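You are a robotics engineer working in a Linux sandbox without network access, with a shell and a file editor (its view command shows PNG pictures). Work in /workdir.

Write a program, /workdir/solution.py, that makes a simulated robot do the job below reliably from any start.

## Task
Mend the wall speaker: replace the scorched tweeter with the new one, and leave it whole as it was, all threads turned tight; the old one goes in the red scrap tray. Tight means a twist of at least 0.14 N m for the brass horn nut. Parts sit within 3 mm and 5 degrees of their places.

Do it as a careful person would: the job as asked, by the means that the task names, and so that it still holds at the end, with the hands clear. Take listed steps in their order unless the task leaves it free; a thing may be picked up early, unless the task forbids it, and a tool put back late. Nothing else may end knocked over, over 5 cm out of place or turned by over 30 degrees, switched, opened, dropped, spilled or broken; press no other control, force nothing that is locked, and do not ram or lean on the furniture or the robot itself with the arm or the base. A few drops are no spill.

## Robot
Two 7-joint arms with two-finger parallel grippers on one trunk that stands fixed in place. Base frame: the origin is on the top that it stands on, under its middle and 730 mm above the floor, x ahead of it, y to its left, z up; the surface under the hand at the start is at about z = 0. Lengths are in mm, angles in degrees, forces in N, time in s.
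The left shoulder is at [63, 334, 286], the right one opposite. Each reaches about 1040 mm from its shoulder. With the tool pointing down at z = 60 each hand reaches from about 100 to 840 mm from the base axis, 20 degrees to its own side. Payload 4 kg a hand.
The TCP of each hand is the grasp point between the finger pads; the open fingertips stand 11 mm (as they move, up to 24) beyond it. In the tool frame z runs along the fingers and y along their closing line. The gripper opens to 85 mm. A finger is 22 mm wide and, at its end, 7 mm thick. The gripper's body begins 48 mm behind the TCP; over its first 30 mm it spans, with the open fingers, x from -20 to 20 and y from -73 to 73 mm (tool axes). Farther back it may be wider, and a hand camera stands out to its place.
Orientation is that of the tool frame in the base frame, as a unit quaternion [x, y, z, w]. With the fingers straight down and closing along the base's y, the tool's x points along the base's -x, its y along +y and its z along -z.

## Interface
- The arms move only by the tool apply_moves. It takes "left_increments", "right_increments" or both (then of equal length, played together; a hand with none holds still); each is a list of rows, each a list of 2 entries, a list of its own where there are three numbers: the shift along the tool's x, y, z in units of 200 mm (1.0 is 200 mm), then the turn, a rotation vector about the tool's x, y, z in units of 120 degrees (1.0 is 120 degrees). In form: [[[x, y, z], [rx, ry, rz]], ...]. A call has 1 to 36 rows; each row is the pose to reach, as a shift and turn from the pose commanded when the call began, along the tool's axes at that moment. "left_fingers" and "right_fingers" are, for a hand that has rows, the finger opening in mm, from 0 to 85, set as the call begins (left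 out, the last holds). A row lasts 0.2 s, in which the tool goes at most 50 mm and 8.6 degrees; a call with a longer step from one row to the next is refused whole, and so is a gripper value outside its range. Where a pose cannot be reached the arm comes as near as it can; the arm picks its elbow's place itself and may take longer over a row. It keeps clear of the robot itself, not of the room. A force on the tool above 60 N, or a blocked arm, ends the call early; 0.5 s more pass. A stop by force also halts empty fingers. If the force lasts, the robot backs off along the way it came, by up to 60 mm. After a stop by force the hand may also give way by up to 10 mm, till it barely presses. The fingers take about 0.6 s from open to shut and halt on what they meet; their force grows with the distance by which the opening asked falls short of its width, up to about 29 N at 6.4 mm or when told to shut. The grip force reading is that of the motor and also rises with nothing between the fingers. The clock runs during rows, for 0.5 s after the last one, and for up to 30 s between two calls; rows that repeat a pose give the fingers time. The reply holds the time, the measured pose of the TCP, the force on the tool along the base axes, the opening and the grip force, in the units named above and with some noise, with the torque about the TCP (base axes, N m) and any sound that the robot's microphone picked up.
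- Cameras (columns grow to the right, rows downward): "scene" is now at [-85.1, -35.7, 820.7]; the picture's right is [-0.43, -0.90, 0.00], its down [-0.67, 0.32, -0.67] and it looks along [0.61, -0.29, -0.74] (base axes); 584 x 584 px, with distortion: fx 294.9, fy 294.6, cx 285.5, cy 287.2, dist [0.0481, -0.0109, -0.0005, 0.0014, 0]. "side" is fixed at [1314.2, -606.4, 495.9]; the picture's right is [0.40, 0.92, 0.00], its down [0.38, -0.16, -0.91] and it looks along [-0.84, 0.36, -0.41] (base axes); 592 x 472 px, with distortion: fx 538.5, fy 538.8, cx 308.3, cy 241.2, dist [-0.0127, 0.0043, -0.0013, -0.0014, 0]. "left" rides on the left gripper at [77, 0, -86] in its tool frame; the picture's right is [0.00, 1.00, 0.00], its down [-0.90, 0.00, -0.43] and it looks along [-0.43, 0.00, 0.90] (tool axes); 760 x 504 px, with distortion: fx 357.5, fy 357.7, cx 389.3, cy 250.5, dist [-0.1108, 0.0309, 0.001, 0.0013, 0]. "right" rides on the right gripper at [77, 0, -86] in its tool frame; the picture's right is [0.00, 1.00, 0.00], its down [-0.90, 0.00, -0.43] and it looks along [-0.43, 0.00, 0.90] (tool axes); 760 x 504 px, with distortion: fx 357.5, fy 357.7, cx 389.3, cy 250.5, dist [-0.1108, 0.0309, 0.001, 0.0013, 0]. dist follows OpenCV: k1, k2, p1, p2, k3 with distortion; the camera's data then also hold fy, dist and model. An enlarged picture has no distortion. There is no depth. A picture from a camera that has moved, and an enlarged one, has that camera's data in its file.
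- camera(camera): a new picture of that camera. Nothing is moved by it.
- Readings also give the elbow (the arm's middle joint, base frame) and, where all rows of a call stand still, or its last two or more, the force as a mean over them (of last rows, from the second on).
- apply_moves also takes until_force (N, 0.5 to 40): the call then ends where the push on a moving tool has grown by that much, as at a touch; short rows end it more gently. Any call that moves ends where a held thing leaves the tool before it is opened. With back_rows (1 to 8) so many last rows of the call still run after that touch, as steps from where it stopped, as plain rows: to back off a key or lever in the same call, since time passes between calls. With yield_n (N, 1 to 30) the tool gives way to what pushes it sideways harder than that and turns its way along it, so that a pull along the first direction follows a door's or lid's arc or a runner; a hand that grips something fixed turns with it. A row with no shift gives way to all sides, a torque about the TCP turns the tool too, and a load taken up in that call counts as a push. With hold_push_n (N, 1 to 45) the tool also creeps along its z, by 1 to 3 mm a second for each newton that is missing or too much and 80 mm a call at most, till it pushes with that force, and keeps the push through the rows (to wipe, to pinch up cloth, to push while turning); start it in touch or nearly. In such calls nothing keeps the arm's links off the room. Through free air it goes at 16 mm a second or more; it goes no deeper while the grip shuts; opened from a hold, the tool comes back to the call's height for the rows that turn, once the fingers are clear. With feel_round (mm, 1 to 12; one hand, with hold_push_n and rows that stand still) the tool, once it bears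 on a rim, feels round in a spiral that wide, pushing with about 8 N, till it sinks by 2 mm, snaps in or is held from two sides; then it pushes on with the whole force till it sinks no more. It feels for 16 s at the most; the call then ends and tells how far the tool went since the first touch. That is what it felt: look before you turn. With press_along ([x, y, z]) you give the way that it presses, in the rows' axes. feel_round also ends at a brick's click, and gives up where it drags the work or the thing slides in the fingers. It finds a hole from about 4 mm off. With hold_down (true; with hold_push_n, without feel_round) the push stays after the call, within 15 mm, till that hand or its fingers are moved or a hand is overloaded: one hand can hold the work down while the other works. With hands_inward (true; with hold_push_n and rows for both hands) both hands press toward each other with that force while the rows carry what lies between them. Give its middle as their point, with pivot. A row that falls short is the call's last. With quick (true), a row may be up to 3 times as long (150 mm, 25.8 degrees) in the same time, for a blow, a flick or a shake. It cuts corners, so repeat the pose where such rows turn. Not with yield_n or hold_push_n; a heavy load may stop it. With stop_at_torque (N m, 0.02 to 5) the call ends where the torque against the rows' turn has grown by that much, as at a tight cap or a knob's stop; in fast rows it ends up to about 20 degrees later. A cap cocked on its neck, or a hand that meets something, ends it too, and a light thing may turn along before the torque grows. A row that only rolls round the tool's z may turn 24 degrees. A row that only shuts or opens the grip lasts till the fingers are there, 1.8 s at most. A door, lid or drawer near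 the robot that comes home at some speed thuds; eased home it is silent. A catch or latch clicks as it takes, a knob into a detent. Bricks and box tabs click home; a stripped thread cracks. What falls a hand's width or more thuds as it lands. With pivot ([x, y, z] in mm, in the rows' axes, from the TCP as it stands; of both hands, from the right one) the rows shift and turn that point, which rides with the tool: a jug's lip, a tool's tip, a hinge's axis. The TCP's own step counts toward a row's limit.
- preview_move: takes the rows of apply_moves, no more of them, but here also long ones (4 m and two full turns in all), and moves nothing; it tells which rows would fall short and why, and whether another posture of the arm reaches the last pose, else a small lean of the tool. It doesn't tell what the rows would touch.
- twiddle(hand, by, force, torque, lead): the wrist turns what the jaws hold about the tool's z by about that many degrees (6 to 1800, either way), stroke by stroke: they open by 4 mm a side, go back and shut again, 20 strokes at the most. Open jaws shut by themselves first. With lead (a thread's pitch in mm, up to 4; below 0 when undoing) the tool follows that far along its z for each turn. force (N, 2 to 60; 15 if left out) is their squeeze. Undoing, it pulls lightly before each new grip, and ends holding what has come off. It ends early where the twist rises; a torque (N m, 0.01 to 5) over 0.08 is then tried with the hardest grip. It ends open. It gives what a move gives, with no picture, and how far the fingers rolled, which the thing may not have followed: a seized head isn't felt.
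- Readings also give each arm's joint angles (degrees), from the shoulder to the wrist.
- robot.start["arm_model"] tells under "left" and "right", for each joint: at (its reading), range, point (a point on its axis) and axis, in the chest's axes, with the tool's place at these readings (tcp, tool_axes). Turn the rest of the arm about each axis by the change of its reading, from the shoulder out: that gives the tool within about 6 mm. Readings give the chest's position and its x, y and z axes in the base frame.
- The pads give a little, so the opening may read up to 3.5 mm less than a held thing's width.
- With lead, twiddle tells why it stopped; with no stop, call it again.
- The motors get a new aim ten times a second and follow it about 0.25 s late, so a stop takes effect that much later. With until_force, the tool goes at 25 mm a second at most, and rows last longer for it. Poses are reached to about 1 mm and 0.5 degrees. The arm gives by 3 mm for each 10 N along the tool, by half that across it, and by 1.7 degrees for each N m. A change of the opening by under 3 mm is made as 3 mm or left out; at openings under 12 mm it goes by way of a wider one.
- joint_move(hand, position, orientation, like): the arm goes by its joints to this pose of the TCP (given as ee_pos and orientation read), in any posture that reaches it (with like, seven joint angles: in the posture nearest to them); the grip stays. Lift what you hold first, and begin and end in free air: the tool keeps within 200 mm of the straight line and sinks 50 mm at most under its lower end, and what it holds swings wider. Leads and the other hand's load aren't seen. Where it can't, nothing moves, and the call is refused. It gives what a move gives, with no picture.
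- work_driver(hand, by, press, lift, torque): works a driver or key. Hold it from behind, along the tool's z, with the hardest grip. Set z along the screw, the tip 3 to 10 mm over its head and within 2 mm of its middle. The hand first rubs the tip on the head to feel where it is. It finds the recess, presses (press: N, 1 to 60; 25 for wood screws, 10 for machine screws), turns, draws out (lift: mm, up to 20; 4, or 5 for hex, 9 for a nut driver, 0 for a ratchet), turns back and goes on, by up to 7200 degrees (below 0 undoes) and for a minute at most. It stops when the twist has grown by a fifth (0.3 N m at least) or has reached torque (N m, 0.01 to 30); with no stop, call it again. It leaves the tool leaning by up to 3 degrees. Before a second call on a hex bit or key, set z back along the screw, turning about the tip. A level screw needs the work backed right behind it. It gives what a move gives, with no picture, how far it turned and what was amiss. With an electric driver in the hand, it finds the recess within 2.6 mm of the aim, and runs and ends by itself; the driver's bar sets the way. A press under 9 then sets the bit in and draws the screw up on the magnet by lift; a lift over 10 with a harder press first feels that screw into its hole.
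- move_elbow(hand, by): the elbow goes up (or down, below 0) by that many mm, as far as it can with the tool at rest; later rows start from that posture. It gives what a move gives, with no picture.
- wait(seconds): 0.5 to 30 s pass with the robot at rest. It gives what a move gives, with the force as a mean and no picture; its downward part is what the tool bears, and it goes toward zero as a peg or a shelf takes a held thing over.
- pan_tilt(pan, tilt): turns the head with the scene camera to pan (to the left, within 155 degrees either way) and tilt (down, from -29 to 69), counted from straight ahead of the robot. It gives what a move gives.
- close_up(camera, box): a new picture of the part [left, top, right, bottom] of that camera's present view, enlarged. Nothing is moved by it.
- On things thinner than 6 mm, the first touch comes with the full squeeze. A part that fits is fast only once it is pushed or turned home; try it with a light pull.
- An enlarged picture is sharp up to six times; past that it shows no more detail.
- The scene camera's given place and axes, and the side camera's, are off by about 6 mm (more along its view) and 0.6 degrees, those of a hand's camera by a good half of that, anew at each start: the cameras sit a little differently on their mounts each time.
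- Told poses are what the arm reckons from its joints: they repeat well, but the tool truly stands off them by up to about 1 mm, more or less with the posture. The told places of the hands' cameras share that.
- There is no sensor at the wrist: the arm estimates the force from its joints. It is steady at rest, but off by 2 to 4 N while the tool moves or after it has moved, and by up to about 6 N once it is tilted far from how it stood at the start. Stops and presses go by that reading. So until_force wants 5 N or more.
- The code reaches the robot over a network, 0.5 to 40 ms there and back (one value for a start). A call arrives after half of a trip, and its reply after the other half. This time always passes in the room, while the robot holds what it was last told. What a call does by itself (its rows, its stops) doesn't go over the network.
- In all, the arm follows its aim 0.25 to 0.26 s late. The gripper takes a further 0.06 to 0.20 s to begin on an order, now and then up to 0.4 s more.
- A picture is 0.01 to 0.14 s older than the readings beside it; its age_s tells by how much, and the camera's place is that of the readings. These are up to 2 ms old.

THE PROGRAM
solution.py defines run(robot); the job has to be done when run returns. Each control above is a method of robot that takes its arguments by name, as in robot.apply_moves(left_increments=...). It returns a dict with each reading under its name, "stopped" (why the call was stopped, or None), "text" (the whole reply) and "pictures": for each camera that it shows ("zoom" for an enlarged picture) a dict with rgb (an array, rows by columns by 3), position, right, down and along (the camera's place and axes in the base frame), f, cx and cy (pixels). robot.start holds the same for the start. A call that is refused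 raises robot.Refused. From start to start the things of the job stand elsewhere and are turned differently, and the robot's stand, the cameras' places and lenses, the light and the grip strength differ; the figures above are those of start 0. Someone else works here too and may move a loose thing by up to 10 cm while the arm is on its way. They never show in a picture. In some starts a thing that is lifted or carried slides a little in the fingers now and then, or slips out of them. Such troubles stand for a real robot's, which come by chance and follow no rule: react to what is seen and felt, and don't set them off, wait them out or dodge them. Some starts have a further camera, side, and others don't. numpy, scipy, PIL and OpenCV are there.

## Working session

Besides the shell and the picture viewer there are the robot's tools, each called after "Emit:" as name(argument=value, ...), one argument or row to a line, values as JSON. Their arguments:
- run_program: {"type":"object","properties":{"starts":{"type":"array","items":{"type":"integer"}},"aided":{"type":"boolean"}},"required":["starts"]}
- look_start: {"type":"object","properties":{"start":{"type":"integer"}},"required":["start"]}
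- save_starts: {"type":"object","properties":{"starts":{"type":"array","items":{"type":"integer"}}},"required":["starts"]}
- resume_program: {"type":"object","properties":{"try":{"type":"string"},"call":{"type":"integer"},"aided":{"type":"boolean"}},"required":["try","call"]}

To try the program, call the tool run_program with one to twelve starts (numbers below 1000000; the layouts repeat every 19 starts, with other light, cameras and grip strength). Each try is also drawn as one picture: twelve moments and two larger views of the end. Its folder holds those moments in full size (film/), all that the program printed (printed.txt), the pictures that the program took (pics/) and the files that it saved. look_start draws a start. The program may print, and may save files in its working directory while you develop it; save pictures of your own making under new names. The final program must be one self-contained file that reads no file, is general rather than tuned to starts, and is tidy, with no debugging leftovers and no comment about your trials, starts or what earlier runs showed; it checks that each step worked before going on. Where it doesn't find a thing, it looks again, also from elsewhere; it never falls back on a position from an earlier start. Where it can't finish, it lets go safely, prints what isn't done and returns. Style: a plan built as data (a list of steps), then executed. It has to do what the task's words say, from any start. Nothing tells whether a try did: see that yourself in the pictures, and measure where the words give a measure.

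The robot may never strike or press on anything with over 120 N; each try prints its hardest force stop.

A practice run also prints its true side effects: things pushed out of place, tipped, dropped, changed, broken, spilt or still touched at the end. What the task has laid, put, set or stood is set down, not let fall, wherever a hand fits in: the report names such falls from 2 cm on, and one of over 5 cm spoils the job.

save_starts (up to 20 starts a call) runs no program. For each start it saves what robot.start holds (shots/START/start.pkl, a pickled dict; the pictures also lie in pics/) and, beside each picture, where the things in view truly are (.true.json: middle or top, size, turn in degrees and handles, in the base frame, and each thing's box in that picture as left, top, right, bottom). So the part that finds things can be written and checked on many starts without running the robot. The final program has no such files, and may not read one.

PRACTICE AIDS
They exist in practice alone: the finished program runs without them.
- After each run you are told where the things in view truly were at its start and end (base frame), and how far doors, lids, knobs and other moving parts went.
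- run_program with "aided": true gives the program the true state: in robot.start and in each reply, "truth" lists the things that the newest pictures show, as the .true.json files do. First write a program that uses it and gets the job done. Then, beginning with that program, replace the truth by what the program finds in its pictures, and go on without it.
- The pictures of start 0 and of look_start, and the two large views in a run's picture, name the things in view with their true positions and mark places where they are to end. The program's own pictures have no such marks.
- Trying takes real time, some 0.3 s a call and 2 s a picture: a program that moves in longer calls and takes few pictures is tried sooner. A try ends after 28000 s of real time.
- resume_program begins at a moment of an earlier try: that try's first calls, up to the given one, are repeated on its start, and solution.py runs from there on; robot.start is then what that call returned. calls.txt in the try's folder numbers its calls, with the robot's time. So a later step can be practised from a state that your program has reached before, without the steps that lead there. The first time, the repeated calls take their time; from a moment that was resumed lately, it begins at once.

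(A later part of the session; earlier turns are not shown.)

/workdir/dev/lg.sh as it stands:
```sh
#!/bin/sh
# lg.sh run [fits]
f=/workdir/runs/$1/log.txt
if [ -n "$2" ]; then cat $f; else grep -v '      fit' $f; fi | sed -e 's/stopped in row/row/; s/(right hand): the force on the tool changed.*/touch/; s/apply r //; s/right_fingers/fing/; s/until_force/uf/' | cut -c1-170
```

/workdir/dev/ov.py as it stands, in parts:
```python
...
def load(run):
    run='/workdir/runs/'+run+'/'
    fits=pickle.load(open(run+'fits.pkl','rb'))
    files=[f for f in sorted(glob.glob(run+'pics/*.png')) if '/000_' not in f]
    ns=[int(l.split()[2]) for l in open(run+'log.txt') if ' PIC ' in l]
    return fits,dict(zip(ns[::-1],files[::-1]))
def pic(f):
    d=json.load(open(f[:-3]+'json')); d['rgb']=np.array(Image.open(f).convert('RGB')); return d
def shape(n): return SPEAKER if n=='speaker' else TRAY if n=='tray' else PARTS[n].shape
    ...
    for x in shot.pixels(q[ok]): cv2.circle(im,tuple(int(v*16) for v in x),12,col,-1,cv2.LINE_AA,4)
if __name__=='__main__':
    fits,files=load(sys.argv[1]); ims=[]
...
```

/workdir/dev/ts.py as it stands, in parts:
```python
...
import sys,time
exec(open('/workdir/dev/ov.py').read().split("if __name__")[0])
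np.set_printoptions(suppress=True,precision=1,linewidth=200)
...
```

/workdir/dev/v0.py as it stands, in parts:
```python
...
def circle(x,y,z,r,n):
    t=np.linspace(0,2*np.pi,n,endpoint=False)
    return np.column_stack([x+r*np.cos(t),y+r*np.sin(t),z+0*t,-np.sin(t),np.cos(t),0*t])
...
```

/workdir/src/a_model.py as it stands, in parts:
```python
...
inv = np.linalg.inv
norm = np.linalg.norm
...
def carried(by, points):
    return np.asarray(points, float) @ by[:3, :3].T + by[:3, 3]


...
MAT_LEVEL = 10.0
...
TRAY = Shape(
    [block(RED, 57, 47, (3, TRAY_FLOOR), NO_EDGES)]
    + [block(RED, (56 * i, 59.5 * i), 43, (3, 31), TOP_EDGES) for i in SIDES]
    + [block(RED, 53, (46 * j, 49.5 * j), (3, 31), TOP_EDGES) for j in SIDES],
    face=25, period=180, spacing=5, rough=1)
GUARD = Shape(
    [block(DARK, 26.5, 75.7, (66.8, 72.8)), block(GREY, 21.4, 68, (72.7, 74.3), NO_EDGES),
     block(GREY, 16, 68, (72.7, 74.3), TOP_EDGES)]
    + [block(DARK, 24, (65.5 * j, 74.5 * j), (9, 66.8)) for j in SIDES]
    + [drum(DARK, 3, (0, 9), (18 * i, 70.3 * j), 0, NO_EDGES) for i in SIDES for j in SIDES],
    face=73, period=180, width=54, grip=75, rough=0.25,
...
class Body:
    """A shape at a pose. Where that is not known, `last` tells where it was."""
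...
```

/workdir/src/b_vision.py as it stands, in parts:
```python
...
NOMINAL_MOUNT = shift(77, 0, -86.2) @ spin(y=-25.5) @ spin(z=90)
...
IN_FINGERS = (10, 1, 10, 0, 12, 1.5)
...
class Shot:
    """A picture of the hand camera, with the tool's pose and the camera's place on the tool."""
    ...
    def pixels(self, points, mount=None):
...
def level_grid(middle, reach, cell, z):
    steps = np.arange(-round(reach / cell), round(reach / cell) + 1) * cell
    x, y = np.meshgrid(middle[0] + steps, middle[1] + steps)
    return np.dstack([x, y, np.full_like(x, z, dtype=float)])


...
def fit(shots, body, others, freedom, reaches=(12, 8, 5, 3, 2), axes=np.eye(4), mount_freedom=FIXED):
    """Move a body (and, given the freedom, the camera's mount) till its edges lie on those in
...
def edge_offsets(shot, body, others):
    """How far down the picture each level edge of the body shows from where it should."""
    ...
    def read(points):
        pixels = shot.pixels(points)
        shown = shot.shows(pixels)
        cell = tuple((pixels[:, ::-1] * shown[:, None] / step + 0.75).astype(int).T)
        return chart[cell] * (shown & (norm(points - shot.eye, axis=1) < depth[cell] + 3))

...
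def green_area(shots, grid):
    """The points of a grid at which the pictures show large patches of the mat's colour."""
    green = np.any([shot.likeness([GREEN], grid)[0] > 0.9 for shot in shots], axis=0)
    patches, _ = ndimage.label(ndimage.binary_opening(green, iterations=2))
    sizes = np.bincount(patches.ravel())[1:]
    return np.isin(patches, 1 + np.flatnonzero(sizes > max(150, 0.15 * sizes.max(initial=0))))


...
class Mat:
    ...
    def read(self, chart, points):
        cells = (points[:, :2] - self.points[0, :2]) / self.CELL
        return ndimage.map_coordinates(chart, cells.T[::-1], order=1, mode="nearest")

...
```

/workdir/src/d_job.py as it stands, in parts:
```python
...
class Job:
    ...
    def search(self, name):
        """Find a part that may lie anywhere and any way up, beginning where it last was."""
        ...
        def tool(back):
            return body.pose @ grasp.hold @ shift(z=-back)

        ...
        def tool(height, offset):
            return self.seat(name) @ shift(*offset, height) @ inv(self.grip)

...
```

```bash
cd /workdir; sed -n 1,30p dev/ov.py; cat > /tmp/g.py <<'X'
import sys
sys.argv=['x']
exec(open('/workdir/dev/ov.py').read().split("if __name__")[0])
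np.set_printoptions(suppress=True,precision=1,linewidth=200)
ims=[]
for run,n0,ns in (('032_start102',88,(90,93)),):
    fits,files=load(run); f=[f for f in fits if f['pic']==n0 and f['name']=='guard'][-1]
    s0=Shot(pic(files[n0]),f['mount'],f['balance'],54); g=inv(s0.tool)@f['pose']; others=[Body(shape(a),p) for a,p in f['others']]
    o0=edge_offsets(s0,Body(GUARD,s0.tool@g),others)
    for n in (n0,*ns):
        s=Shot(pic(files[n]),f['mount'],f['balance'],54); b=Body(GUARD,s.tool@g)
        o=edge_offsets(s,b,others); print(n,np.isfinite(o0).sum(),(abs(o-o0)<.7).sum())
        r=fit([s],b,others,IN_FINGERS,(14,9,5,3,2,2),s.tool); print((inv(s.tool)@r.pose)[:3,3],r.support,r.seen)
        im=np.ascontiguousarray((255*(pic(files[n])['rgb'][:,:,::-1]/255.)**.6).astype(np.uint8))
        px=s.pixels(carried(b.pose,GUARD.edges[:,:3]))
        for p,a,c in zip(px,o0,o):
            if np.isfinite(a): cv2.circle(im,tuple(p.astype(int)),2,(0,255,0) if abs(a-c)<.7 else (0,0,255),-1)
        ims.append(im)
cv2.imwrite('/workdir/pics/a.png',np.hstack(ims[:2]))
X
python /tmp/g.py
```

```text
# ov.py run pic[,pic..] : overlay the fits of these pictures
import sys,pickle,json,glob
exec(''.join(open('/workdir/src/'+f).read() for f in ('a_model.py','b_vision.py')))
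from PIL import Image
def load(run):
    run='/workdir/runs/'+run+'/'
    fits=pickle.load(open(run+'fits.pkl','rb'))
    files=[f for f in sorted(glob.glob(run+'pics/*.png')) if '/000_' not in f]
    ns=[int(l.split()[2]) for l in open(run+'log.txt') if ' PIC ' in l]
    return fits,dict(zip(ns[::-1],files[::-1]))
def pic(f):
    d=json.load(open(f[:-3]+'json')); d['rgb']=np.array(Image.open(f).convert('RGB')); return d
def shape(n): return SPEAKER if n=='speaker' else TRAY if n=='tray' else PARTS[n].shape
def draw(shot,name,P,im,col,others=()):
    s=shape(name); q=carried(P,s.edges[:,:3]); d=cast(shot.eye,q,[*others,Body(s,P),shot.hand])[0]; ok=d>norm(q-shot.eye,axis=1)-1.5
    for x in shot.pixels(q[ok]): cv2.circle(im,tuple(int(v*16) for v in x),12,col,-1,cv2.LINE_AA,4)
if __name__=='__main__':
    fits,files=load(sys.argv[1]); ims=[]
    for n in map(int,sys.argv[2].split(',')):
        im=np.ascontiguousarray((255*(pic(files[n])['rgb'][:,:,::-1]/255.)**.75).astype(np.uint8))
        fs=[f for f in fits if f['pic']==n]
        for name in {f['name'] for f in fs}:
            if len(sys.argv)>3: break
            f=max((f for f in fs if f['name']==name),key=lambda f:f['support'])
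            draw(Shot(pic(files[n]),f['mount'],f['balance'],f['opening']),name,f['pose'],im,(0,255,0) if f['support']>.55 else (0,0,255))
        cv2.putText(im,str(n),(5,20),0,.7,(0,255,255),2); ims.append(cv2.resize(im,(608,403),interpolation=cv2.INTER_AREA))
    if len(ims)>1 and len(ims)%2: ims.append(ims[0]*0)
    out=ims[0] if len(ims)==1 else np.vstack([np.hstack(ims[i:i+2]) for i in range(0,len(ims),2)])
    cv2.imwrite('/workdir/pics/ov.png',out)
88 65 65
[ 0.1  0.3 75.8] 0.8616352201257862 137
90 65 36
[ 0.3  0.2 78.8] 0.8765432098765432 142
93 65 35
[ 0.3  0.2 78.8] 0.8888888888888888 144
```

View /workdir/pics/a.png

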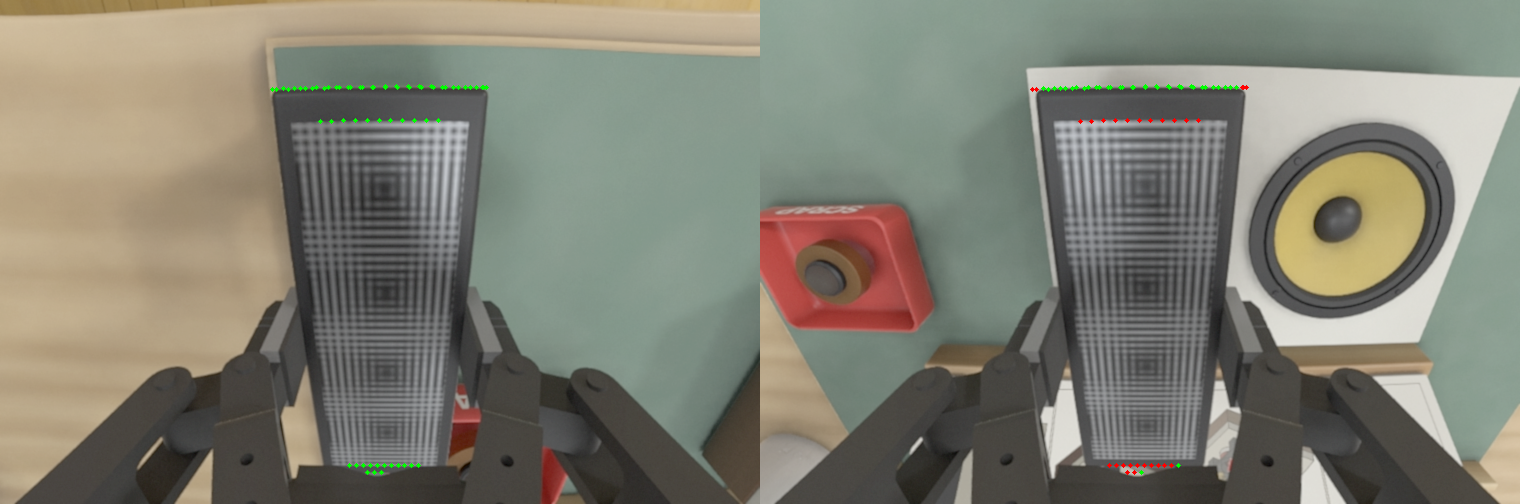

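Emit:
save_starts(
  starts=[200,201,202,203,204,205,206,207,208,209,210,211,212,213,214,215,216,217,218,219],
)

```text
shots/200: start.pkl, pics/000_scene.true.json, pics/000_right.true.json, pics/000_left.true.json, pics/000_side.true.json
start 201: the simulator could not run this start; take another
shots/202: start.pkl, pics/000_scene.true.json, pics/000_right.true.json, pics/000_left.true.json, pics/000_side.true.json
shots/203: start.pkl, pics/000_scene.true.json, pics/000_right.true.json, pics/000_left.true.json, pics/000_side.true.json
shots/204: start.pkl, pics/000_scene.true.json, pics/000_right.true.json, pics/000_left.true.json, pics/000_side.true.json
shots/205: start.pkl, pics/000_scene.true.json, pics/000_right.true.json, pics/000_left.true.json, pics/000_side.true.json
shots/206: start.pkl, pics/000_scene.true.json, pics/000_right.true.json, pics/000_left.true.json, pics/000_side.true.json
shots/207: start.pkl, pics/000_scene.true.json, pics/000_right.true.json, pics/000_left.true.json, pics/000_side.true.json
shots/208: start.pkl, pics/000_scene.true.json, pics/000_right.true.json, pics/000_left.true.json, pics/000_side.true.json
shots/209: start.pkl, pics/000_scene.true.json, pics/000_right.true.json, pics/000_left.true.json, pics/000_side.true.json
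shots/210: start.pkl, pics/000_scene.true.json, pics/000_right.true.json, pics/000_left.true.json, pics/000_side.true.json
shots/211: start.pkl, pics/000_scene.true.json, pics/000_right.true.json, pics/000_left.true.json, pics/000_side.true.json
shots/212: start.pkl, pics/000_scene.true.json, pics/000_right.true.json, pics/000_left.true.json, pics/000_side.true.json
shots/213: start.pkl, pics/000_scene.true.json, pics/000_right.true.json, pics/000_left.true.json, pics/000_side.true.json
shots/214: start.pkl, pics/000_scene.true.json, pics/000_right.true.json, pics/000_left.true.json, pics/000_side.true.json
shots/215: start.pkl, pics/000_scene.true.json, pics/000_right.true.json, pics/000_left.true.json, pics/000_side.true.json
shots/216: start.pkl, pics/000_scene.true.json, pics/000_right.true.json, pics/000_left.true.json, pics/000_side.true.json
shots/217: start.pkl, pics/000_scene.true.json, pics/000_right.true.json, pics/000_left.true.json, pics/000_side.true.json
start 218: the simulator could not run this start; take another
shots/219: start.pkl, pics/000_scene.true.json, pics/000_right.true.json, pics/000_left.true.json, pics/000_side.true.json
```

Emit:
save_starts(
  starts=[220,221,222,223,224,225,226,227,228,229,230,231,232,233,234,235,236,237,238,239],
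)

```text
shots/220: start.pkl, pics/000_scene.true.json, pics/000_right.true.json, pics/000_left.true.json, pics/000_side.true.json
shots/221: start.pkl, pics/000_scene.true.json, pics/000_right.true.json, pics/000_left.true.json, pics/000_side.true.json
shots/222: start.pkl, pics/000_scene.true.json, pics/000_right.true.json, pics/000_left.true.json, pics/000_side.true.json
shots/223: start.pkl, pics/000_scene.true.json, pics/000_right.true.json, pics/000_left.true.json, pics/000_side.true.json
start 224: the simulator could not run this start; take another
shots/225: start.pkl, pics/000_scene.true.json, pics/000_right.true.json, pics/000_left.true.json, pics/000_side.true.json
shots/226: start.pkl, pics/000_scene.true.json, pics/000_right.true.json, pics/000_left.true.json, pics/000_side.true.json
shots/227: start.pkl, pics/000_scene.true.json, pics/000_right.true.json, pics/000_left.true.json, pics/000_side.true.json
shots/228: start.pkl, pics/000_scene.true.json, pics/000_right.true.json, pics/000_left.true.json, pics/000_side.true.json
shots/229: start.pkl, pics/000_scene.true.json, pics/000_right.true.json, pics/000_left.true.json, pics/000_side.true.json
shots/230: start.pkl, pics/000_scene.true.json, pics/000_right.true.json, pics/000_left.true.json, pics/000_side.true.json
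shots/231: start.pkl, pics/000_scene.true.json, pics/000_right.true.json, pics/000_left.true.json, pics/000_side.true.json
shots/232: start.pkl, pics/000_scene.true.json, pics/000_right.true.json, pics/000_left.true.json, pics/000_side.true.json
shots/233: start.pkl, pics/000_scene.true.json, pics/000_right.true.json, pics/000_left.true.json, pics/000_side.true.json
start 234: the simulator could not run this start; take another
shots/235: start.pkl, pics/000_scene.true.json, pics/000_right.true.json, pics/000_left.true.json, pics/000_side.true.json
shots/236: start.pkl, pics/000_scene.true.json, pics/000_right.true.json, pics/000_left.true.json, pics/000_side.true.json
shots/237: start.pkl, pics/000_scene.true.json, pics/000_right.true.json, pics/000_left.true.json, pics/000_side.true.json
shots/238: start.pkl, pics/000_scene.true.json, pics/000_right.true.json, pics/000_left.true.json, pics/000_side.true.json
shots/239: start.pkl, pics/000_scene.true.json, pics/000_right.true.json, pics/000_left.true.json, pics/000_side.true.json
```

```bash
cd /workdir; grep -h 'balance' runs/03*/log.txt runs/027*/log.txt | sed 's/.*balance \(\[[^]]*\]\).*/\1/' | sort -u | tr '\n' ' '; ls shots
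```

```text
[0.89 1.   1.14] [0.92 0.99 1.1 ] [0.93 0.98 1.11] [0.93 1.   1.08] [0.94 0.98 1.09] [0.94 0.99 1.07] [0.94 0.99 1.09] [0.96 0.97 1.07] [0.96 0.99 1.05] [0.97 0.98 1.04] [0.97 0.98 1.05] [0.97 0.99 1.04] [0.97 0.99 1.05] [0.98 0.99 1.03] [0.98 0.99 1.04] [0.98 1.   1.02] [0.99 0.97 1.04] [0.99 0.99 1.03] [1.   0.98 1.02] [1.   0.99 1.01] [1.   0.99 1.02] [1.01 0.99 1.  ] [1.02 0.99 0.99] [1.02 1.   0.98] [1.03 1.   0.97] 0
1
10
11
12
13
14
15
16
17
18
2
200
202
203
204
205
206
207
208
209
210
211
212
213
214
215
216
217
219
220
221
222
223
225
226
227
228
229
230
231
232
233
235
236
237
238
239
3
4
5
6
7
8
9
```

```bash
cd /workdir; cat > dev/wb.py <<'X'
import sys
sys.argv=['x']
exec(open('/workdir/dev/ov.py').read().split("if __name__")[0])
np.set_printoptions(suppress=True,precision=2,linewidth=200)
def wb(rgb):
    px=rgb.reshape(-1,3)[::7].astype(float); px=px[px.max(1)<250]
    low=px.min(1); white=np.median(px[low>=np.percentile(low,85)],axis=0)
    return white.mean()/white
grid=level_grid((300,0),900,8,MAT_LEVEL)
fs=sorted(glob.glob('shots/*/pics/000_scene.png'))+sorted(glob.glob('runs/03[12]_*/pics/000_scene.png'))
rows=[]
for f in fs:
    p=pic(f); b=wb(p['rgb']); out=[]
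    for bal in (np.ones(3),b):
        g=green_area([Shot(p,NOMINAL_MOUNT,bal,85)],grid); out.append((g.sum(),grid[g].mean(0)[:2].round() if g.any() else None))
    print(f.split('/')[1],b,out, wb(pic(f.replace('scene','right'))['rgb']))
X
python dev/wb.py
```

```text
0 [0.96 1.01 1.03] [(np.int64(2494), array([ 579., -396.])), (np.int64(2651), array([ 585., -401.]))] [0.99 0.99 1.02]
1 [0.91 1.   1.1 ] [(np.int64(1732), array([ 602., -346.])), (np.int64(2474), array([ 593., -373.]))] [0.89 1.   1.14]
10 [1.09 0.98 0.94] [(np.int64(2862), array([ 598., -391.])), (np.int64(2538), array([ 593., -379.]))] [0.95 1.   1.05]
11 [1.   1.   0.99] [(np.int64(2556), array([ 629., -418.])), (np.int64(2562), array([ 629., -418.]))] [0.92 1.   1.09]
12 [0.98 1.   1.03] [(np.int64(2562), array([ 606., -378.])), (np.int64(2612), array([ 606., -379.]))] [0.97 0.99 1.05]
13 [0.99 1.   1.01] [(np.int64(2574), array([ 593., -382.])), (np.int64(2608), array([ 593., -383.]))] [0.95 0.99 1.07]
14 [0.99 0.99 1.03] [(np.int64(2715), array([ 590., -391.])), (np.int64(2691), array([ 589., -391.]))] [0.86 0.97 1.24]
15 [0.98 0.99 1.02] [(np.int64(2769), array([ 597., -388.])), (np.int64(2784), array([ 597., -390.]))] [0.92 0.99 1.12]
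16 [0.95 1.   1.06] [(np.int64(2387), array([ 598., -375.])), (np.int64(2614), array([ 600., -381.]))] [0.98 0.99 1.03]
17 [1.   0.99 1.02] [(np.int64(2697), array([ 623., -438.])), (np.int64(2656), array([ 621., -437.]))] [0.97 0.99 1.05]
18 [0.93 0.99 1.09] [(np.int64(2371), array([ 594., -366.])), (np.int64(2553), array([ 599., -372.]))] [0.94 0.98 1.1 ]
2 [0.96 1.01 1.04] [(np.int64(2245), array([ 584., -359.])), (np.int64(2503), array([ 589., -371.]))] [0.87 0.98 1.21]
200 [0.93 1.   1.09] [(np.int64(1781), array([ 549., -343.])), (np.int64(2342), array([ 570., -377.]))] [0.92 1.   1.1 ]
202 [1.   0.99 1.01] [(np.int64(2581), array([ 603., -373.])), (np.int64(2529), array([ 603., -372.]))] [0.93 0.99 1.1 ]
203 [0.96 1.02 1.03] [(np.int64(1703), array([ 517., -298.])), (np.int64(2196), array([ 543., -344.]))] [0.94 1.01 1.05]
204 [1. 1. 1.] [(np.int64(2709), array([ 584., -403.])), (np.int64(2679), array([ 582., -401.]))] [0.99 0.99 1.02]
205 [0.97 1.   1.04] [(np.int64(2524), array([ 586., -383.])), (np.int64(2630), array([ 590., -387.]))] [0.95 0.98 1.07]
206 [0.95 1.   1.06] [(np.int64(2192), array([ 562., -352.])), (np.int64(2354), array([ 569., -355.]))] [0.97 0.98 1.06]
207 [1.02 1.   0.98] [(np.int64(2451), array([ 615., -394.])), (np.int64(2419), array([ 612., -392.]))] [1.   0.96 1.05]
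208 [0.95 0.99 1.06] [(np.int64(2281), array([ 578., -361.])), (np.int64(2375), array([ 585., -364.]))] [0.93 0.99 1.1 ]
209 [0.98 1.   1.02] [(np.int64(2244), array([ 567., -355.])), (np.int64(2315), array([ 570., -357.]))] [0.98 0.99 1.03]
210 [0.99 0.99 1.02] [(np.int64(2646), array([ 578., -385.])), (np.int64(2635), array([ 578., -385.]))] [0.93 1.01 1.08]
211 [1.02 1.   0.98] [(np.int64(2797), array([ 609., -397.])), (np.int64(2696), array([ 610., -394.]))] [0.99 0.99 1.02]
212 [1.   1.   1.01] [(np.int64(2478), array([ 583., -373.])), (np.int64(2475), array([ 583., -373.]))] [0.98 0.99 1.04]
213 [0.93 1.   1.08] [(np.int64(2423), array([ 575., -391.])), (np.int64(2676), array([ 581., -399.]))] [0.94 0.99 1.08]
214 [0.98 1.   1.02] [(np.int64(2394), array([ 572., -372.])), (np.int64(2432), array([ 572., -373.]))] [0.96 1.   1.05]
215 [0.95 1.   1.06] [(np.int64(2470), array([ 595., -393.])), (np.int64(2665), array([ 604., -400.]))] [0.89 1.01 1.12]
216 [0.99 1.01 1.  ] [(np.int64(2447), array([ 609., -377.])), (np.int64(2576), array([ 612., -380.]))] [0.99 1.01 1.01]
217 [0.98 1.01 1.01] [(np.int64(2409), array([ 593., -369.])), (np.int64(2586), array([ 600., -377.]))] [0.88 1.01 1.14]
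219 [0.96 0.99 1.06] [(np.int64(2347), array([ 566., -360.])), (np.int64(2397), array([ 568., -363.]))] [0.92 0.99 1.11]
220 [1.01 0.99 1.  ] [(np.int64(2621), array([ 630., -421.])), (np.int64(2562), array([ 629., -418.]))] [1.01 0.98 1.01]
221 [1.01 1.   0.99] [(np.int64(2309), array([ 557., -353.])), (np.int64(2281), array([ 556., -352.]))] [0.92 1.   1.09]
222 [0.96 0.99 1.05] [(np.int64(2454), array([ 571., -379.])), (np.int64(2553), array([ 577., -384.]))] [0.92 0.99 1.1 ]
223 [0.98 1.01 1.01] [(np.int64(2266), array([ 582., -355.])), (np.int64(2372), array([ 590., -361.]))] [0.99 1.   1.  ]
225 [0.94 1.01 1.06] [(np.int64(2027), array([ 574., -337.])), (np.int64(2537), array([ 588., -368.]))] [0.91 1.   1.11]
226 [0.98 1.01 1.02] [(np.int64(2115), array([ 563., -365.])), (np.int64(2533), array([ 615., -404.]))] [0.99 0.99 1.02]
227 [0.96 1.01 1.03] [(np.int64(2113), array([ 552., -360.])), (np.int64(2342), array([ 557., -365.]))] [0.98 1.01 1.02]
228 [0.96 1.   1.05] [(np.int64(2670), array([ 615., -396.])), (np.int64(2789), array([ 618., -397.]))] [0.97 1.   1.03]
229 [0.98 1.01 1.01] [(np.int64(2586), array([ 584., -392.])), (np.int64(2645), array([ 585., -394.]))] [0.97 1.   1.04]
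230 [0.96 0.99 1.05] [(np.int64(2562), array([ 588., -380.])), (np.int64(2635), array([ 590., -385.]))] [0.93 0.99 1.09]
231 [1.   1.01 0.99] [(np.int64(2477), array([ 571., -378.])), (np.int64(2501), array([ 572., -378.]))] [0.96 1.02 1.03]
232 [0.96 0.99 1.05] [(np.int64(2595), array([ 599., -381.])), (np.int64(2673), array([ 598., -383.]))] [0.95 0.98 1.08]
233 [0.95 0.99 1.07] [(np.int64(2539), array([ 590., -405.])), (np.int64(2598), array([ 594., -407.]))] [0.91 0.98 1.13]
235 [1.07 0.98 0.96] [(np.int64(2825), array([ 595., -387.])), (np.int64(2485), array([ 585., -373.]))] [0.97 0.99 1.05]
236 [1.01 1.   0.99] [(np.int64(2749), array([ 599., -378.])), (np.int64(2732), array([ 599., -378.]))] [0.97 0.99 1.05]
237 [1.   1.01 1.  ] [(np.int64(2612), array([ 594., -370.])), (np.int64(2644), array([ 594., -371.]))] [1.05 0.99 0.96]
238 [0.97 1.   1.04] [(np.int64(2492), array([ 575., -370.])), (np.int64(2549), array([ 576., -373.]))] [0.84 1.   1.23]
239 [0.97 1.   1.03] [(np.int64(2444), array([ 626., -414.])), (np.int64(2615), array([ 634., -423.]))] [0.95 1.   1.06]
3 [0.98 0.99 1.03] [(np.int64(2564), array([ 589., -391.])), (np.int64(2617), array([ 593., -394.]))] [0.96 0.99 1.05]
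4 [0.97 1.   1.03] [(np.int64(2511), array([ 581., -368.])), (np.int64(2612), array([ 584., -371.]))] [0.96 0.99 1.05]
5 [0.98 1.   1.02] [(np.int64(2126), array([ 579., -343.])), (np.int64(2206), array([ 583., -345.]))] [0.86 1.01 1.18]
6 [0.94 1.   1.07] [(np.int64(2403), array([ 593., -372.])), (np.int64(2658), array([ 603., -379.]))] [0.93 0.99 1.1 ]
7 [0.98 1.   1.02] [(np.int64(2440), array([ 585., -386.])), (np.int64(2513), array([ 589., -390.]))] [0.97 0.99 1.05]
8 [0.95 0.99 1.07] [(np.int64(2436), array([ 565., -370.])), (np.int64(2560), array([ 572., -375.]))] [0.84 0.96 1.3 ]
9 [1.   1.01 0.99] [(np.int64(2415), array([ 567., -384.])), (np.int64(2461), array([ 568., -386.]))] [1.02 1.   0.98]
031_start100 [0.99 0.99 1.02] [(np.int64(2673), array([ 581., -374.])), (np.int64(2640), array([ 582., -375.]))] [0.94 1.   1.07]
031_start101 [0.94 1.   1.07] [(np.int64(2388), array([ 566., -383.])), (np.int64(2596), array([ 572., -390.]))] [0.93 1.   1.09]
031_start102 [0.98 1.   1.02] [(np.int64(2601), array([ 598., -400.])), (np.int64(2641), array([ 598., -401.]))] [0.97 0.99 1.05]
031_start103 [0.95 1.   1.05] [(np.int64(2431), array([ 585., -379.])), (np.int64(2602), array([ 588., -386.]))] [0.95 1.   1.06]
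031_start104 [0.98 1.   1.01] [(np.int64(2334), array([ 576., -378.])), (np.int64(2410), array([ 578., -379.]))] [0.96 1.   1.05]
031_start105 [0.99 1.   1.01] [(np.int64(2511), array([ 609., -374.])), (np.int64(2560), array([ 611., -377.]))] [0.98 0.98 1.04]
031_start106 [0.96 1.   1.04] [(np.int64(2405), array([ 616., -403.])), (np.int64(2543), array([ 623., -410.]))] [0.92 1.   1.08]
031_start107 [0.95 1.   1.06] [(np.int64(2288), array([ 574., -361.])), (np.int64(2464), array([ 581., -370.]))] [0.95 0.99 1.08]
031_start109 [0.94 1.01 1.06] [(np.int64(1941), array([ 562., -315.])), (np.int64(2599), array([ 610., -382.]))] [0.97 0.99 1.04]
031_start110 [1.02 1.   0.98] [(np.int64(2683), array([ 590., -383.])), (np.int64(2631), array([ 590., -380.]))] [0.99 0.99 1.02]
031_start111 [1.04 1.   0.96] [(np.int64(2689), array([ 589., -388.])), (np.int64(2582), array([ 587., -383.]))] [1. 1. 1.]
032_start101 [0.94 1.   1.07] [(np.int64(2387), array([ 566., -383.])), (np.int64(2595), array([ 573., -390.]))] [0.93 1.   1.09]
032_start102 [0.98 1.   1.02] [(np.int64(2605), array([ 598., -401.])), (np.int64(2641), array([ 598., -401.]))] [0.97 0.99 1.05]
032_start103 [0.95 1.   1.05] [(np.int64(2431), array([ 585., -379.])), (np.int64(2601), array([ 588., -386.]))] [0.95 1.   1.06]
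032_start104 [0.98 1.   1.01] [(np.int64(2337), array([ 576., -378.])), (np.int64(2413), array([ 578., -379.]))] [0.96 0.99 1.05]
032_start105 [0.99 1.   1.01] [(np.int64(2514), array([ 609., -374.])), (np.int64(2560), array([ 611., -377.]))] [0.98 0.98 1.04]
032_start107 [0.95 1.   1.06] [(np.int64(2287), array([ 574., -361.])), (np.int64(2462), array([ 581., -371.]))] [0.95 0.99 1.08]
032_start109 [0.94 1.01 1.06] [(np.int64(1941), array([ 562., -315.])), (np.int64(2600), array([ 610., -382.]))] [0.97 0.99 1.04]
032_start110 [1.02 1.   0.98] [(np.int64(2683), array([ 590., -383.])), (np.int64(2631), array([ 589., -380.]))] [0.99 0.99 1.02]
032_start112 [0.96 1.   1.04] [(np.int64(2294), array([ 623., -411.])), (np.int64(2419), array([ 628., -416.]))] [0.94 1.02 1.04]
032_start113 [1.03 1.   0.97] [(np.int64(2446), array([ 574., -367.])), (np.int64(2365), array([ 572., -364.]))] [1.02 0.98 1.  ]
032_start116 [0.95 1.   1.06] [(np.int64(2394), array([ 599., -380.])), (np.int64(2649), array([ 605., -387.]))] [0.94 1.   1.07]
032_start117 [0.89 1.02 1.12] [(np.int64(0), None), (np.int64(2366), array([ 587., -357.]))] [0.94 1.   1.06]
```

```bash
cd /workdir; cat > /tmp/g.py <<'X'
import sys
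sys.argv=['x']
exec(open('/workdir/dev/ov.py').read().split("if __name__")[0])
np.set_printoptions(suppress=True,precision=1,linewidth=200)
fits,files=load('032_start101'); ims=[]
for n in (154,155):
    f=[f for f in fits if f['pic']==154][-1]; T=[p for a,p in f['others'] if a=='tray'][0]; S=[p for a,p in f['others'] if a=='speaker'][0]
    print((inv(S)@T)[:3])
    im=np.ascontiguousarray((255*(pic(files[n])['rgb'][:,:,::-1]/255.)**.75).astype(np.uint8))
    s=Shot(pic(files[n]),f['mount'],f['balance'],85)
    for x in s.pixels(carried(T,TRAY.points)): cv2.circle(im,tuple(x.astype(int)),2,(0,255,0),-1)
    ims.append(im)
cv2.imwrite('/workdir/pics/a.png',np.hstack(ims))
X
python /tmp/g.py; python - <<'X'
import json
for t in json.load(open('/workdir/shots/200/pics/000_scene.true.json')): print(t if not isinstance(t,dict) else {k:v for k,v in t.items()})
X
```

```text
[[  1.   -0.    0.  229.3]
 [  0.    1.    0.   60. ]
 [  0.    0.    1.   -0. ]]
[[  1.   -0.    0.  229.3]
 [  0.    1.    0.   60. ]
 [  0.    0.    1.   -0. ]]
time_s
things
```

View /workdir/pics/a.png

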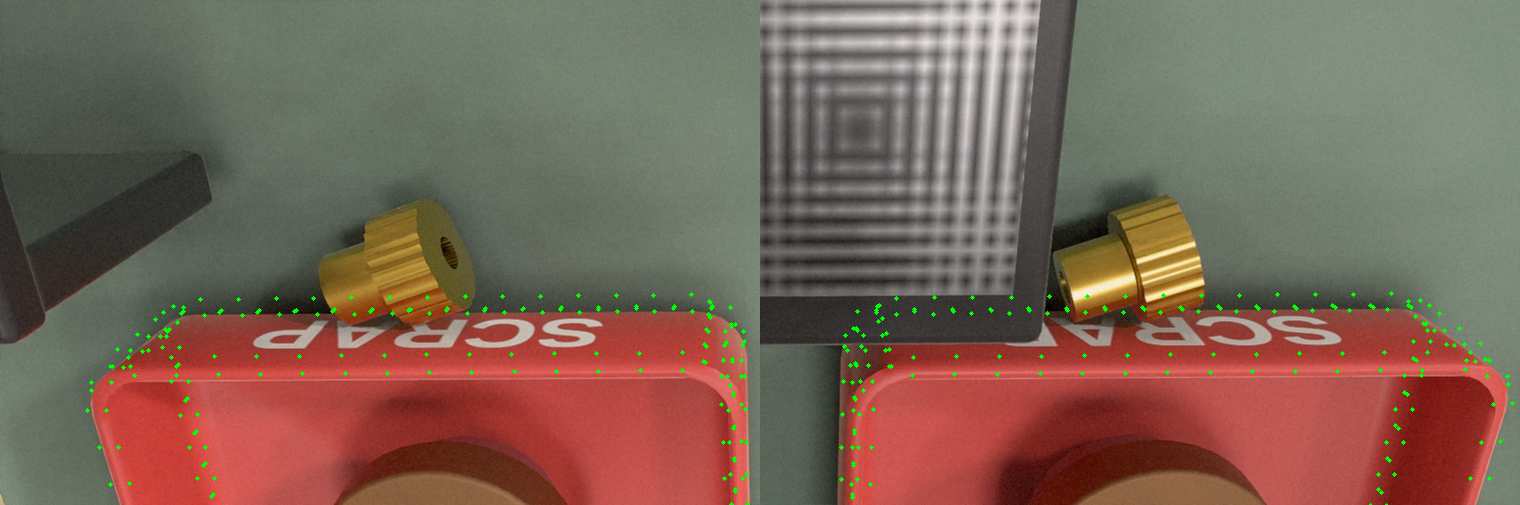

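```bash
cd /workdir; for r in 101 102 103; do grep 'fit tray' runs/032_start$r/log.txt | grep -e 'sup 0.[6-9]' -e 'sup 1' | cut -c1-120; done; sh dev/lg.sh 032_start101 | awk '/=== step 2 /,/=== step 3 /' | grep -v PIC | cut -c1-140
```

```text
      fit tray p2 [243.4 49.1 10.0 y-0.4 t0.0 0.0] d [-2.58 -2.39  0.  ] [ 0.    0.   -3.37] sup 0.76 35 free 110001
      fit tray p56 [241.2 44.3 10.0 y-0.2 t0.0 0.0] d [-1.48 -2.22  0.  ] [0.   0.   0.54] sup 0.81 39 free 110001
      fit tray p47 [241.7 48.5 10.0 y0.1 t0.0 0.0] d [-1.59 -0.37  0.  ] [0.   0.   0.19] sup 0.92 44 free 110001
      fit tray p2 [240.8 48.1 10.0 y0.3 t0.0 0.0] d [10.78 -1.26  0.  ] [ 0.    0.   -2.56] sup 0.91 42 free 110001
      fit tray p47 [241.8 47.7 10.0 y0.1 t0.0 0.0] d [ 0.96 -0.18  0.  ] [ 0.    0.   -0.24] sup 0.90 44 free 110001
=== step 2 call 20
> bring_near new tweeter
> best_grasp new tweeter
      pinch 0 [-324.0 -105.6 41.3 y-135.0 t40.0 0.0] 76 cpu 0.2
> lay_aside new tweeter
> approach new tweeter
> best_grasp new tweeter
      pinch 0 [-324.0 -105.6 41.3 y-135.0 t40.0 0.0] 76 cpu 0.1
  c21 t68 [-279.2 -59.7 119.7 y-134.9 t39.7 0.0] o85.3 F [0.7, 1.1, 0.2] q3 -5 q5 -20 q7 38   
  c22 t69 [-279.1 -59.6 117.9 y-134.9 t39.8 0.0] o76.0 F [0.3, 0.5, 0.7] q3 -5 q5 -20 q7 38 {'fing': 76.0}  
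  c24 t71 [-308.4 -90.2 65.7 y-134.9 t39.7 0.0] o76.0 F [-0.8, 0.9, 0.2] q3 -3 q5 -20 q7 35   
  c26 t72 [-309.3 -90.6 64.1 y-134.9 t39.7 0.0] o76.0 F [-1.8, 2.2, 0.9] q3 -3 q5 -20 q7 35   
  c27 t75 [-323.4 -104.7 40.4 y-134.9 t39.7 0.0] o76.0 F [-0.4, 3.0, 0.1] q3 -2 q5 -20 q7 33 {'uf': 6}  
> close_on new tweeter
  c29 t77 [-323.6 -104.6 41.3 y-134.9 t39.8 0.0] o51.7 F [-1.0, 2.6, -0.4] q3 -2 q5 -20 q7 33 {'fing': 0.0}  
     grip [-14.25  -0.26  28.98] lean 39.8 seen [-14.12  -0.35  28.65]
  c31 t79 [-322.9 -104.5 53.4 y-134.9 t39.7 0.0] o51.7 F [-1.2, 2.8, -1.0] q3 -2 q5 -19 q7 33 {'uf': 25}  
> free_spot new tweeter
      [54.3 -143.6 10.0 y-120.0 t0.0 0.0] tool [61.0 -147.2 41.4 y150.0 t39.8 0.0] cpu 5.6
> put
  c32 t87 [-311.3 -98.9 252.0 y-134.9 t40.0 0.1] o6.7 F [-1.6, 2.6, 1.8] q3 3 q5 -19 q7 25  STOP row 11 (right hand): the held thing left th
!  put Trouble('the part has slipped from the fingers')
!  lay_aside Trouble('the part has slipped from the fingers')
!  bring_near Trouble('the part has slipped from the fingers')
> recover new tweeter
  c33 t89 wait r [-311.3 -98.7 251.7 y-134.9 t39.9 0.1] o0.0 F [-1.4, 2.3, 1.3] q3 3 q5 -19 q7 25 {'seconds': 1}  
> let_go
  c34 t90 [-311.3 -98.7 251.7 y-134.9 t39.9 0.1] o14.1 F [-1.4, 2.3, 1.4] q3 3 q5 -19 q7 25 {'fing': 14.0}  
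  c35 t91 [-297.6 -85.1 275.4 y-134.9 t40.0 0.1] o14.1 F [0.5, 0.9, 1.1] q3 3 q5 -19 q7 26   
  c36 t93 [-277.1 -64.8 308.6 y-134.9 t39.9 0.1] o14.1 F [-1.1, 1.7, 2.9] q3 2 q5 -19 q7 27   
  c37 t95 [0.1 -0.4 289.7 y-89.9 t0.1 0.0] o85.3 F [0.3, 1.6, -0.2] q3 -1 q5 0 q7 52 {'fing': 85.0}  
=== step 2 call 38
> bring_near new tweeter
> lay_aside new tweeter
> approach new tweeter
> search new tweeter
  c39 t98 [-276.5 -46.1 216.4 y-152.1 t30.1 -0.2] o85.3 F [-0.6, 1.2, 1.6] q3 11 q5 -12 q7 5 {'fing': 85.0}  
  c41 t100 [-174.5 -57.8 234.6 y-147.4 t20.1 -0.1] o85.3 F [1.4, 1.7, 1.6] q3 11 q5 -10 q7 4 {'fing': 85.0}  
  c43 t113 [-315.2 -67.1 139.4 y-151.6 t34.7 0.2] o85.3 F [-1.9, 0.7, 0.9] q3 10 q5 -12 q7 5 {'fing': 85.0}  
  c45 t115 [-205.1 -78.5 155.9 y-147.3 t20.3 -0.1] o85.3 F [-0.7, 1.9, -0.3] q3 10 q5 -10 q7 4 {'fing': 85.0}  
      found [-313.8 -103.0 29.0 y33.1 t0.0 0.0] tilt 0 low 10.0 cpu 21.1
> best_grasp new tweeter
      pinch 0 [-308.8 -98.1 41.9 y-135.0 t35.0 0.0] 76 cpu 0.1
  c47 t126 [-268.2 -57.5 123.7 y-134.8 t35.3 -0.0] o76.0 F [-0.7, -1.2, 1.9] q3 -2 q5 -17 q7 33 {'fing': 76.0}  
  c49 t128 [-296.0 -85.2 67.7 y-134.8 t35.3 -0.0] o76.0 F [-0.7, 2.2, 0.9] q3 -1 q5 -17 q7 31   
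  c51 t129 [-296.8 -85.4 66.4 y-134.8 t35.3 -0.0] o76.0 F [-0.8, 2.1, 0.2] q3 -1 q5 -17 q7 31   
  c52 t132 [-308.4 -98.0 41.2 y-134.8 t35.2 -0.0] o76.0 F [-1.0, 1.1, 1.2] q3 0 q5 -17 q7 29 {'uf': 6}  
> close_on new tweeter
  c54 t134 [-308.7 -97.8 41.6 y-134.8 t35.2 0.1] o51.2 F [-0.9, 1.2, 0.7] q3 0 q5 -17 q7 29 {'fing': 0.0}  
     grip [-12.78  -0.22  29.74] lean 35.3 seen [-12.66  -0.29  29.32]
  c56 t136 [-309.2 -97.7 54.0 y-134.8 t35.2 0.1] o51.2 F [-2.4, 0.2, -0.5] q3 0 q5 -17 q7 29 {'uf': 25}  
> free_spot new tweeter
      [98.9 -118.9 10.0 y-60.0 t0.0 0.0] tool [104.6 -115.3 41.7 y-149.8 t35.3 0.0] cpu 1.1
> put
  c57 t139 [-308.7 -97.6 159.4 y-134.8 t35.2 0.1] o51.2 F [0.0, 0.4, -1.3] q3 1 q5 -15 q7 25   
  c58 t144 [104.2 -114.5 159.6 y-149.9 t35.2 -0.1] o51.2 F [-1.0, 0.5, -1.3] q3 38 q5 -16 q7 -15   
  c59 t146 [104.4 -115.2 63.0 y-149.9 t35.2 -0.1] o51.2 F [0.0, 0.4, -0.5] q3 26 q5 -18 q7 -16   
> check_grip
     grip [-12.78  -0.22  29.74] lean 35.3 seen [-12.66  -0.29  29.32]
  c61 t147 [104.2 -115.8 55.8 y-149.9 t35.2 -0.1] o51.2 F [-1.5, 0.9, -0.2] q3 25 q5 -18 q7 -16   
  c62 t149 [104.6 -115.7 41.8 y-149.9 t35.3 -0.2] o51.2 F [-2.3, 0.1, 0.9] q3 24 q5 -18 q7 -16 {'uf': 5} STOP row 9 touch
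  c63 t150 [104.9 -115.5 41.8 y-149.9 t35.2 -0.1] o51.2 F [-3.1, 0.0, 1.2] q3 24 q5 -18 q7 -16 {'uf': 5} STOP row 3 touch
> let_go
  c64 t151 [103.9 -115.7 41.7 y-149.9 t35.2 -0.1] o65.5 F [-1.9, 0.1, 0.5] q3 24 q5 -18 q7 -16 {'fing': 65.0}  
  c65 t152 [119.4 -106.5 66.0 y-149.9 t35.2 -0.1] o65.5 F [-2.9, -0.4, 1.3] q3 27 q5 -19 q7 -16   
  c66 t154 [141.7 -93.8 102.6 y-149.9 t35.3 -0.1] o65.5 F [-0.8, 1.4, 0.8] q3 33 q5 -20 q7 -16   
=== step 3 call 67
```

```bash
cd /workdir; python - <<'X'
import re,glob,numpy as np
n=0
for f in sorted(glob.glob('runs/03[012]_*/log.txt')+glob.glob('runs/027_*/log.txt')):
    L=open(f).read().split('\n')
    for i,l in enumerate(L):
        if l.startswith('> close_on'):
            fs=[]; g=None
            for m in L[i+1:i+30]:
                if ' fit ' in m: fs.append(m)
                if m.startswith('     grip'): g=m; break
                if m.startswith('!'): break
            if not g: continue
            a,b=[np.array(x.split(),float) for x in re.findall(r'\[([^\]]*)\]',g)]
            sup=float(re.search(r'sup ([\d.]+) (\d+)',fs[0]).group(1)); n+=1
            if np.linalg.norm(a-b)>2.5 or sup<=.55: print(f[5:17],l[11:],fs[0].split('sup')[1][:10],len(fs),g.strip())
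print(n)
X
```

```text
027_start1/l guard  0.56 69 f 2 grip [ 0.03  0.25 75.35] lean 0.1 seen [-2.68 -0.18 74.23]
027_start11/ second nut  0.80 36 f 2 grip [ 1.56 -0.2  36.04] lean 0.2 seen [-0.47 -0.19 37.88]
027_start15/ first nut  0.84 36 f 2 grip [ 1.83  0.61 35.46] lean 0.6 seen [-0.71  0.51 37.81]
027_start15/ second nut  0.88 38 f 2 grip [ 1.25  0.39 35.55] lean 0.2 seen [-0.88  0.36 36.97]
027_start17/ first nut  0.80 37 f 2 grip [ 2.31  0.05 36.1 ] lean 0.3 seen [-0.58 -0.01 38.76]
027_start4/l first nut  0.73 33 f 2 grip [ 1.57  0.47 35.86] lean 0.2 seen [-1.03  0.47 37.63]
027_start9/l first nut  0.68 30 f 16 grip [ 1.92 -0.2  35.76] lean 0.3 seen [-0.63 -0.12 37.75]
027_start9/l second nut  0.84 37 f 2 grip [ 2.28 -0.29 35.98] lean 0.7 seen [-0.76 -0.27 38.88]
031_start100 first nut  0.53 34 f 16 grip [ 0.18 -0.04 35.7 ] lean 0.5 seen [-0.01  0.16 39.58]
031_start101 first nut  0.73 49 f 16 grip [ 2.13 -0.15 36.15] lean 0.2 seen [ 0.43 -0.07 38.03]
031_start107 new tweeter  0.74 117  16 grip [-7.68 -0.08 33.94] lean 20.1 seen [-9.98  0.05 32.31]
031_start109 first nut  0.81 51 f 2 grip [ 2.58  0.31 35.67] lean 0.2 seen [ 0.54  0.3  38.33]
032_start101 first nut  0.63 37 f 2 grip [ 2.54 -0.18 35.89] lean 0.2 seen [ 0.35 -0.25 38.5 ]
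032_start101 second nut  0.68 38 f 16 grip [-13.21  -0.06  27.45] lean 60.1 seen [-22.39  -0.82  35.34]
032_start101 second nut  0.51 37 f 16 grip [-7.19 -0.19 29.42] lean 60.3 seen [-5.95 -0.99 24.03]
032_start104 first nut  0.71 47 f 16 grip [ 1.48 -0.07 35.42] lean 0.1 seen [-0.29 -0.02 37.52]
032_start104 second nut  0.82 55 f 2 grip [ 1.65  0.   35.66] lean 0.2 seen [-0.12 -0.01 38.02]
032_start107 new tweeter  0.75 119  16 grip [-7.93 -0.03 33.71] lean 20.1 seen [-10.19   0.07  32.08]
032_start109 second nut  0.84 53 f 2 grip [ 1.28 -0.12 35.61] lean 0.2 seen [-0.44 -0.15 37.63]
032_start110 second nut  0.77 49 f 2 grip [ 1.47  0.43 35.35] lean 0.4 seen [-0.45  0.31 37.67]
032_start112 first nut  0.61 43 f 5 grip [ 2.11 -0.1  35.81] lean 0.3 seen [ 0.11 -0.11 37.75]
032_start112 second nut  0.72 48 f 16 grip [ 2.84 -0.07 35.96] lean 0.1 seen [ 0.38 -0.07 38.9 ]
412
```

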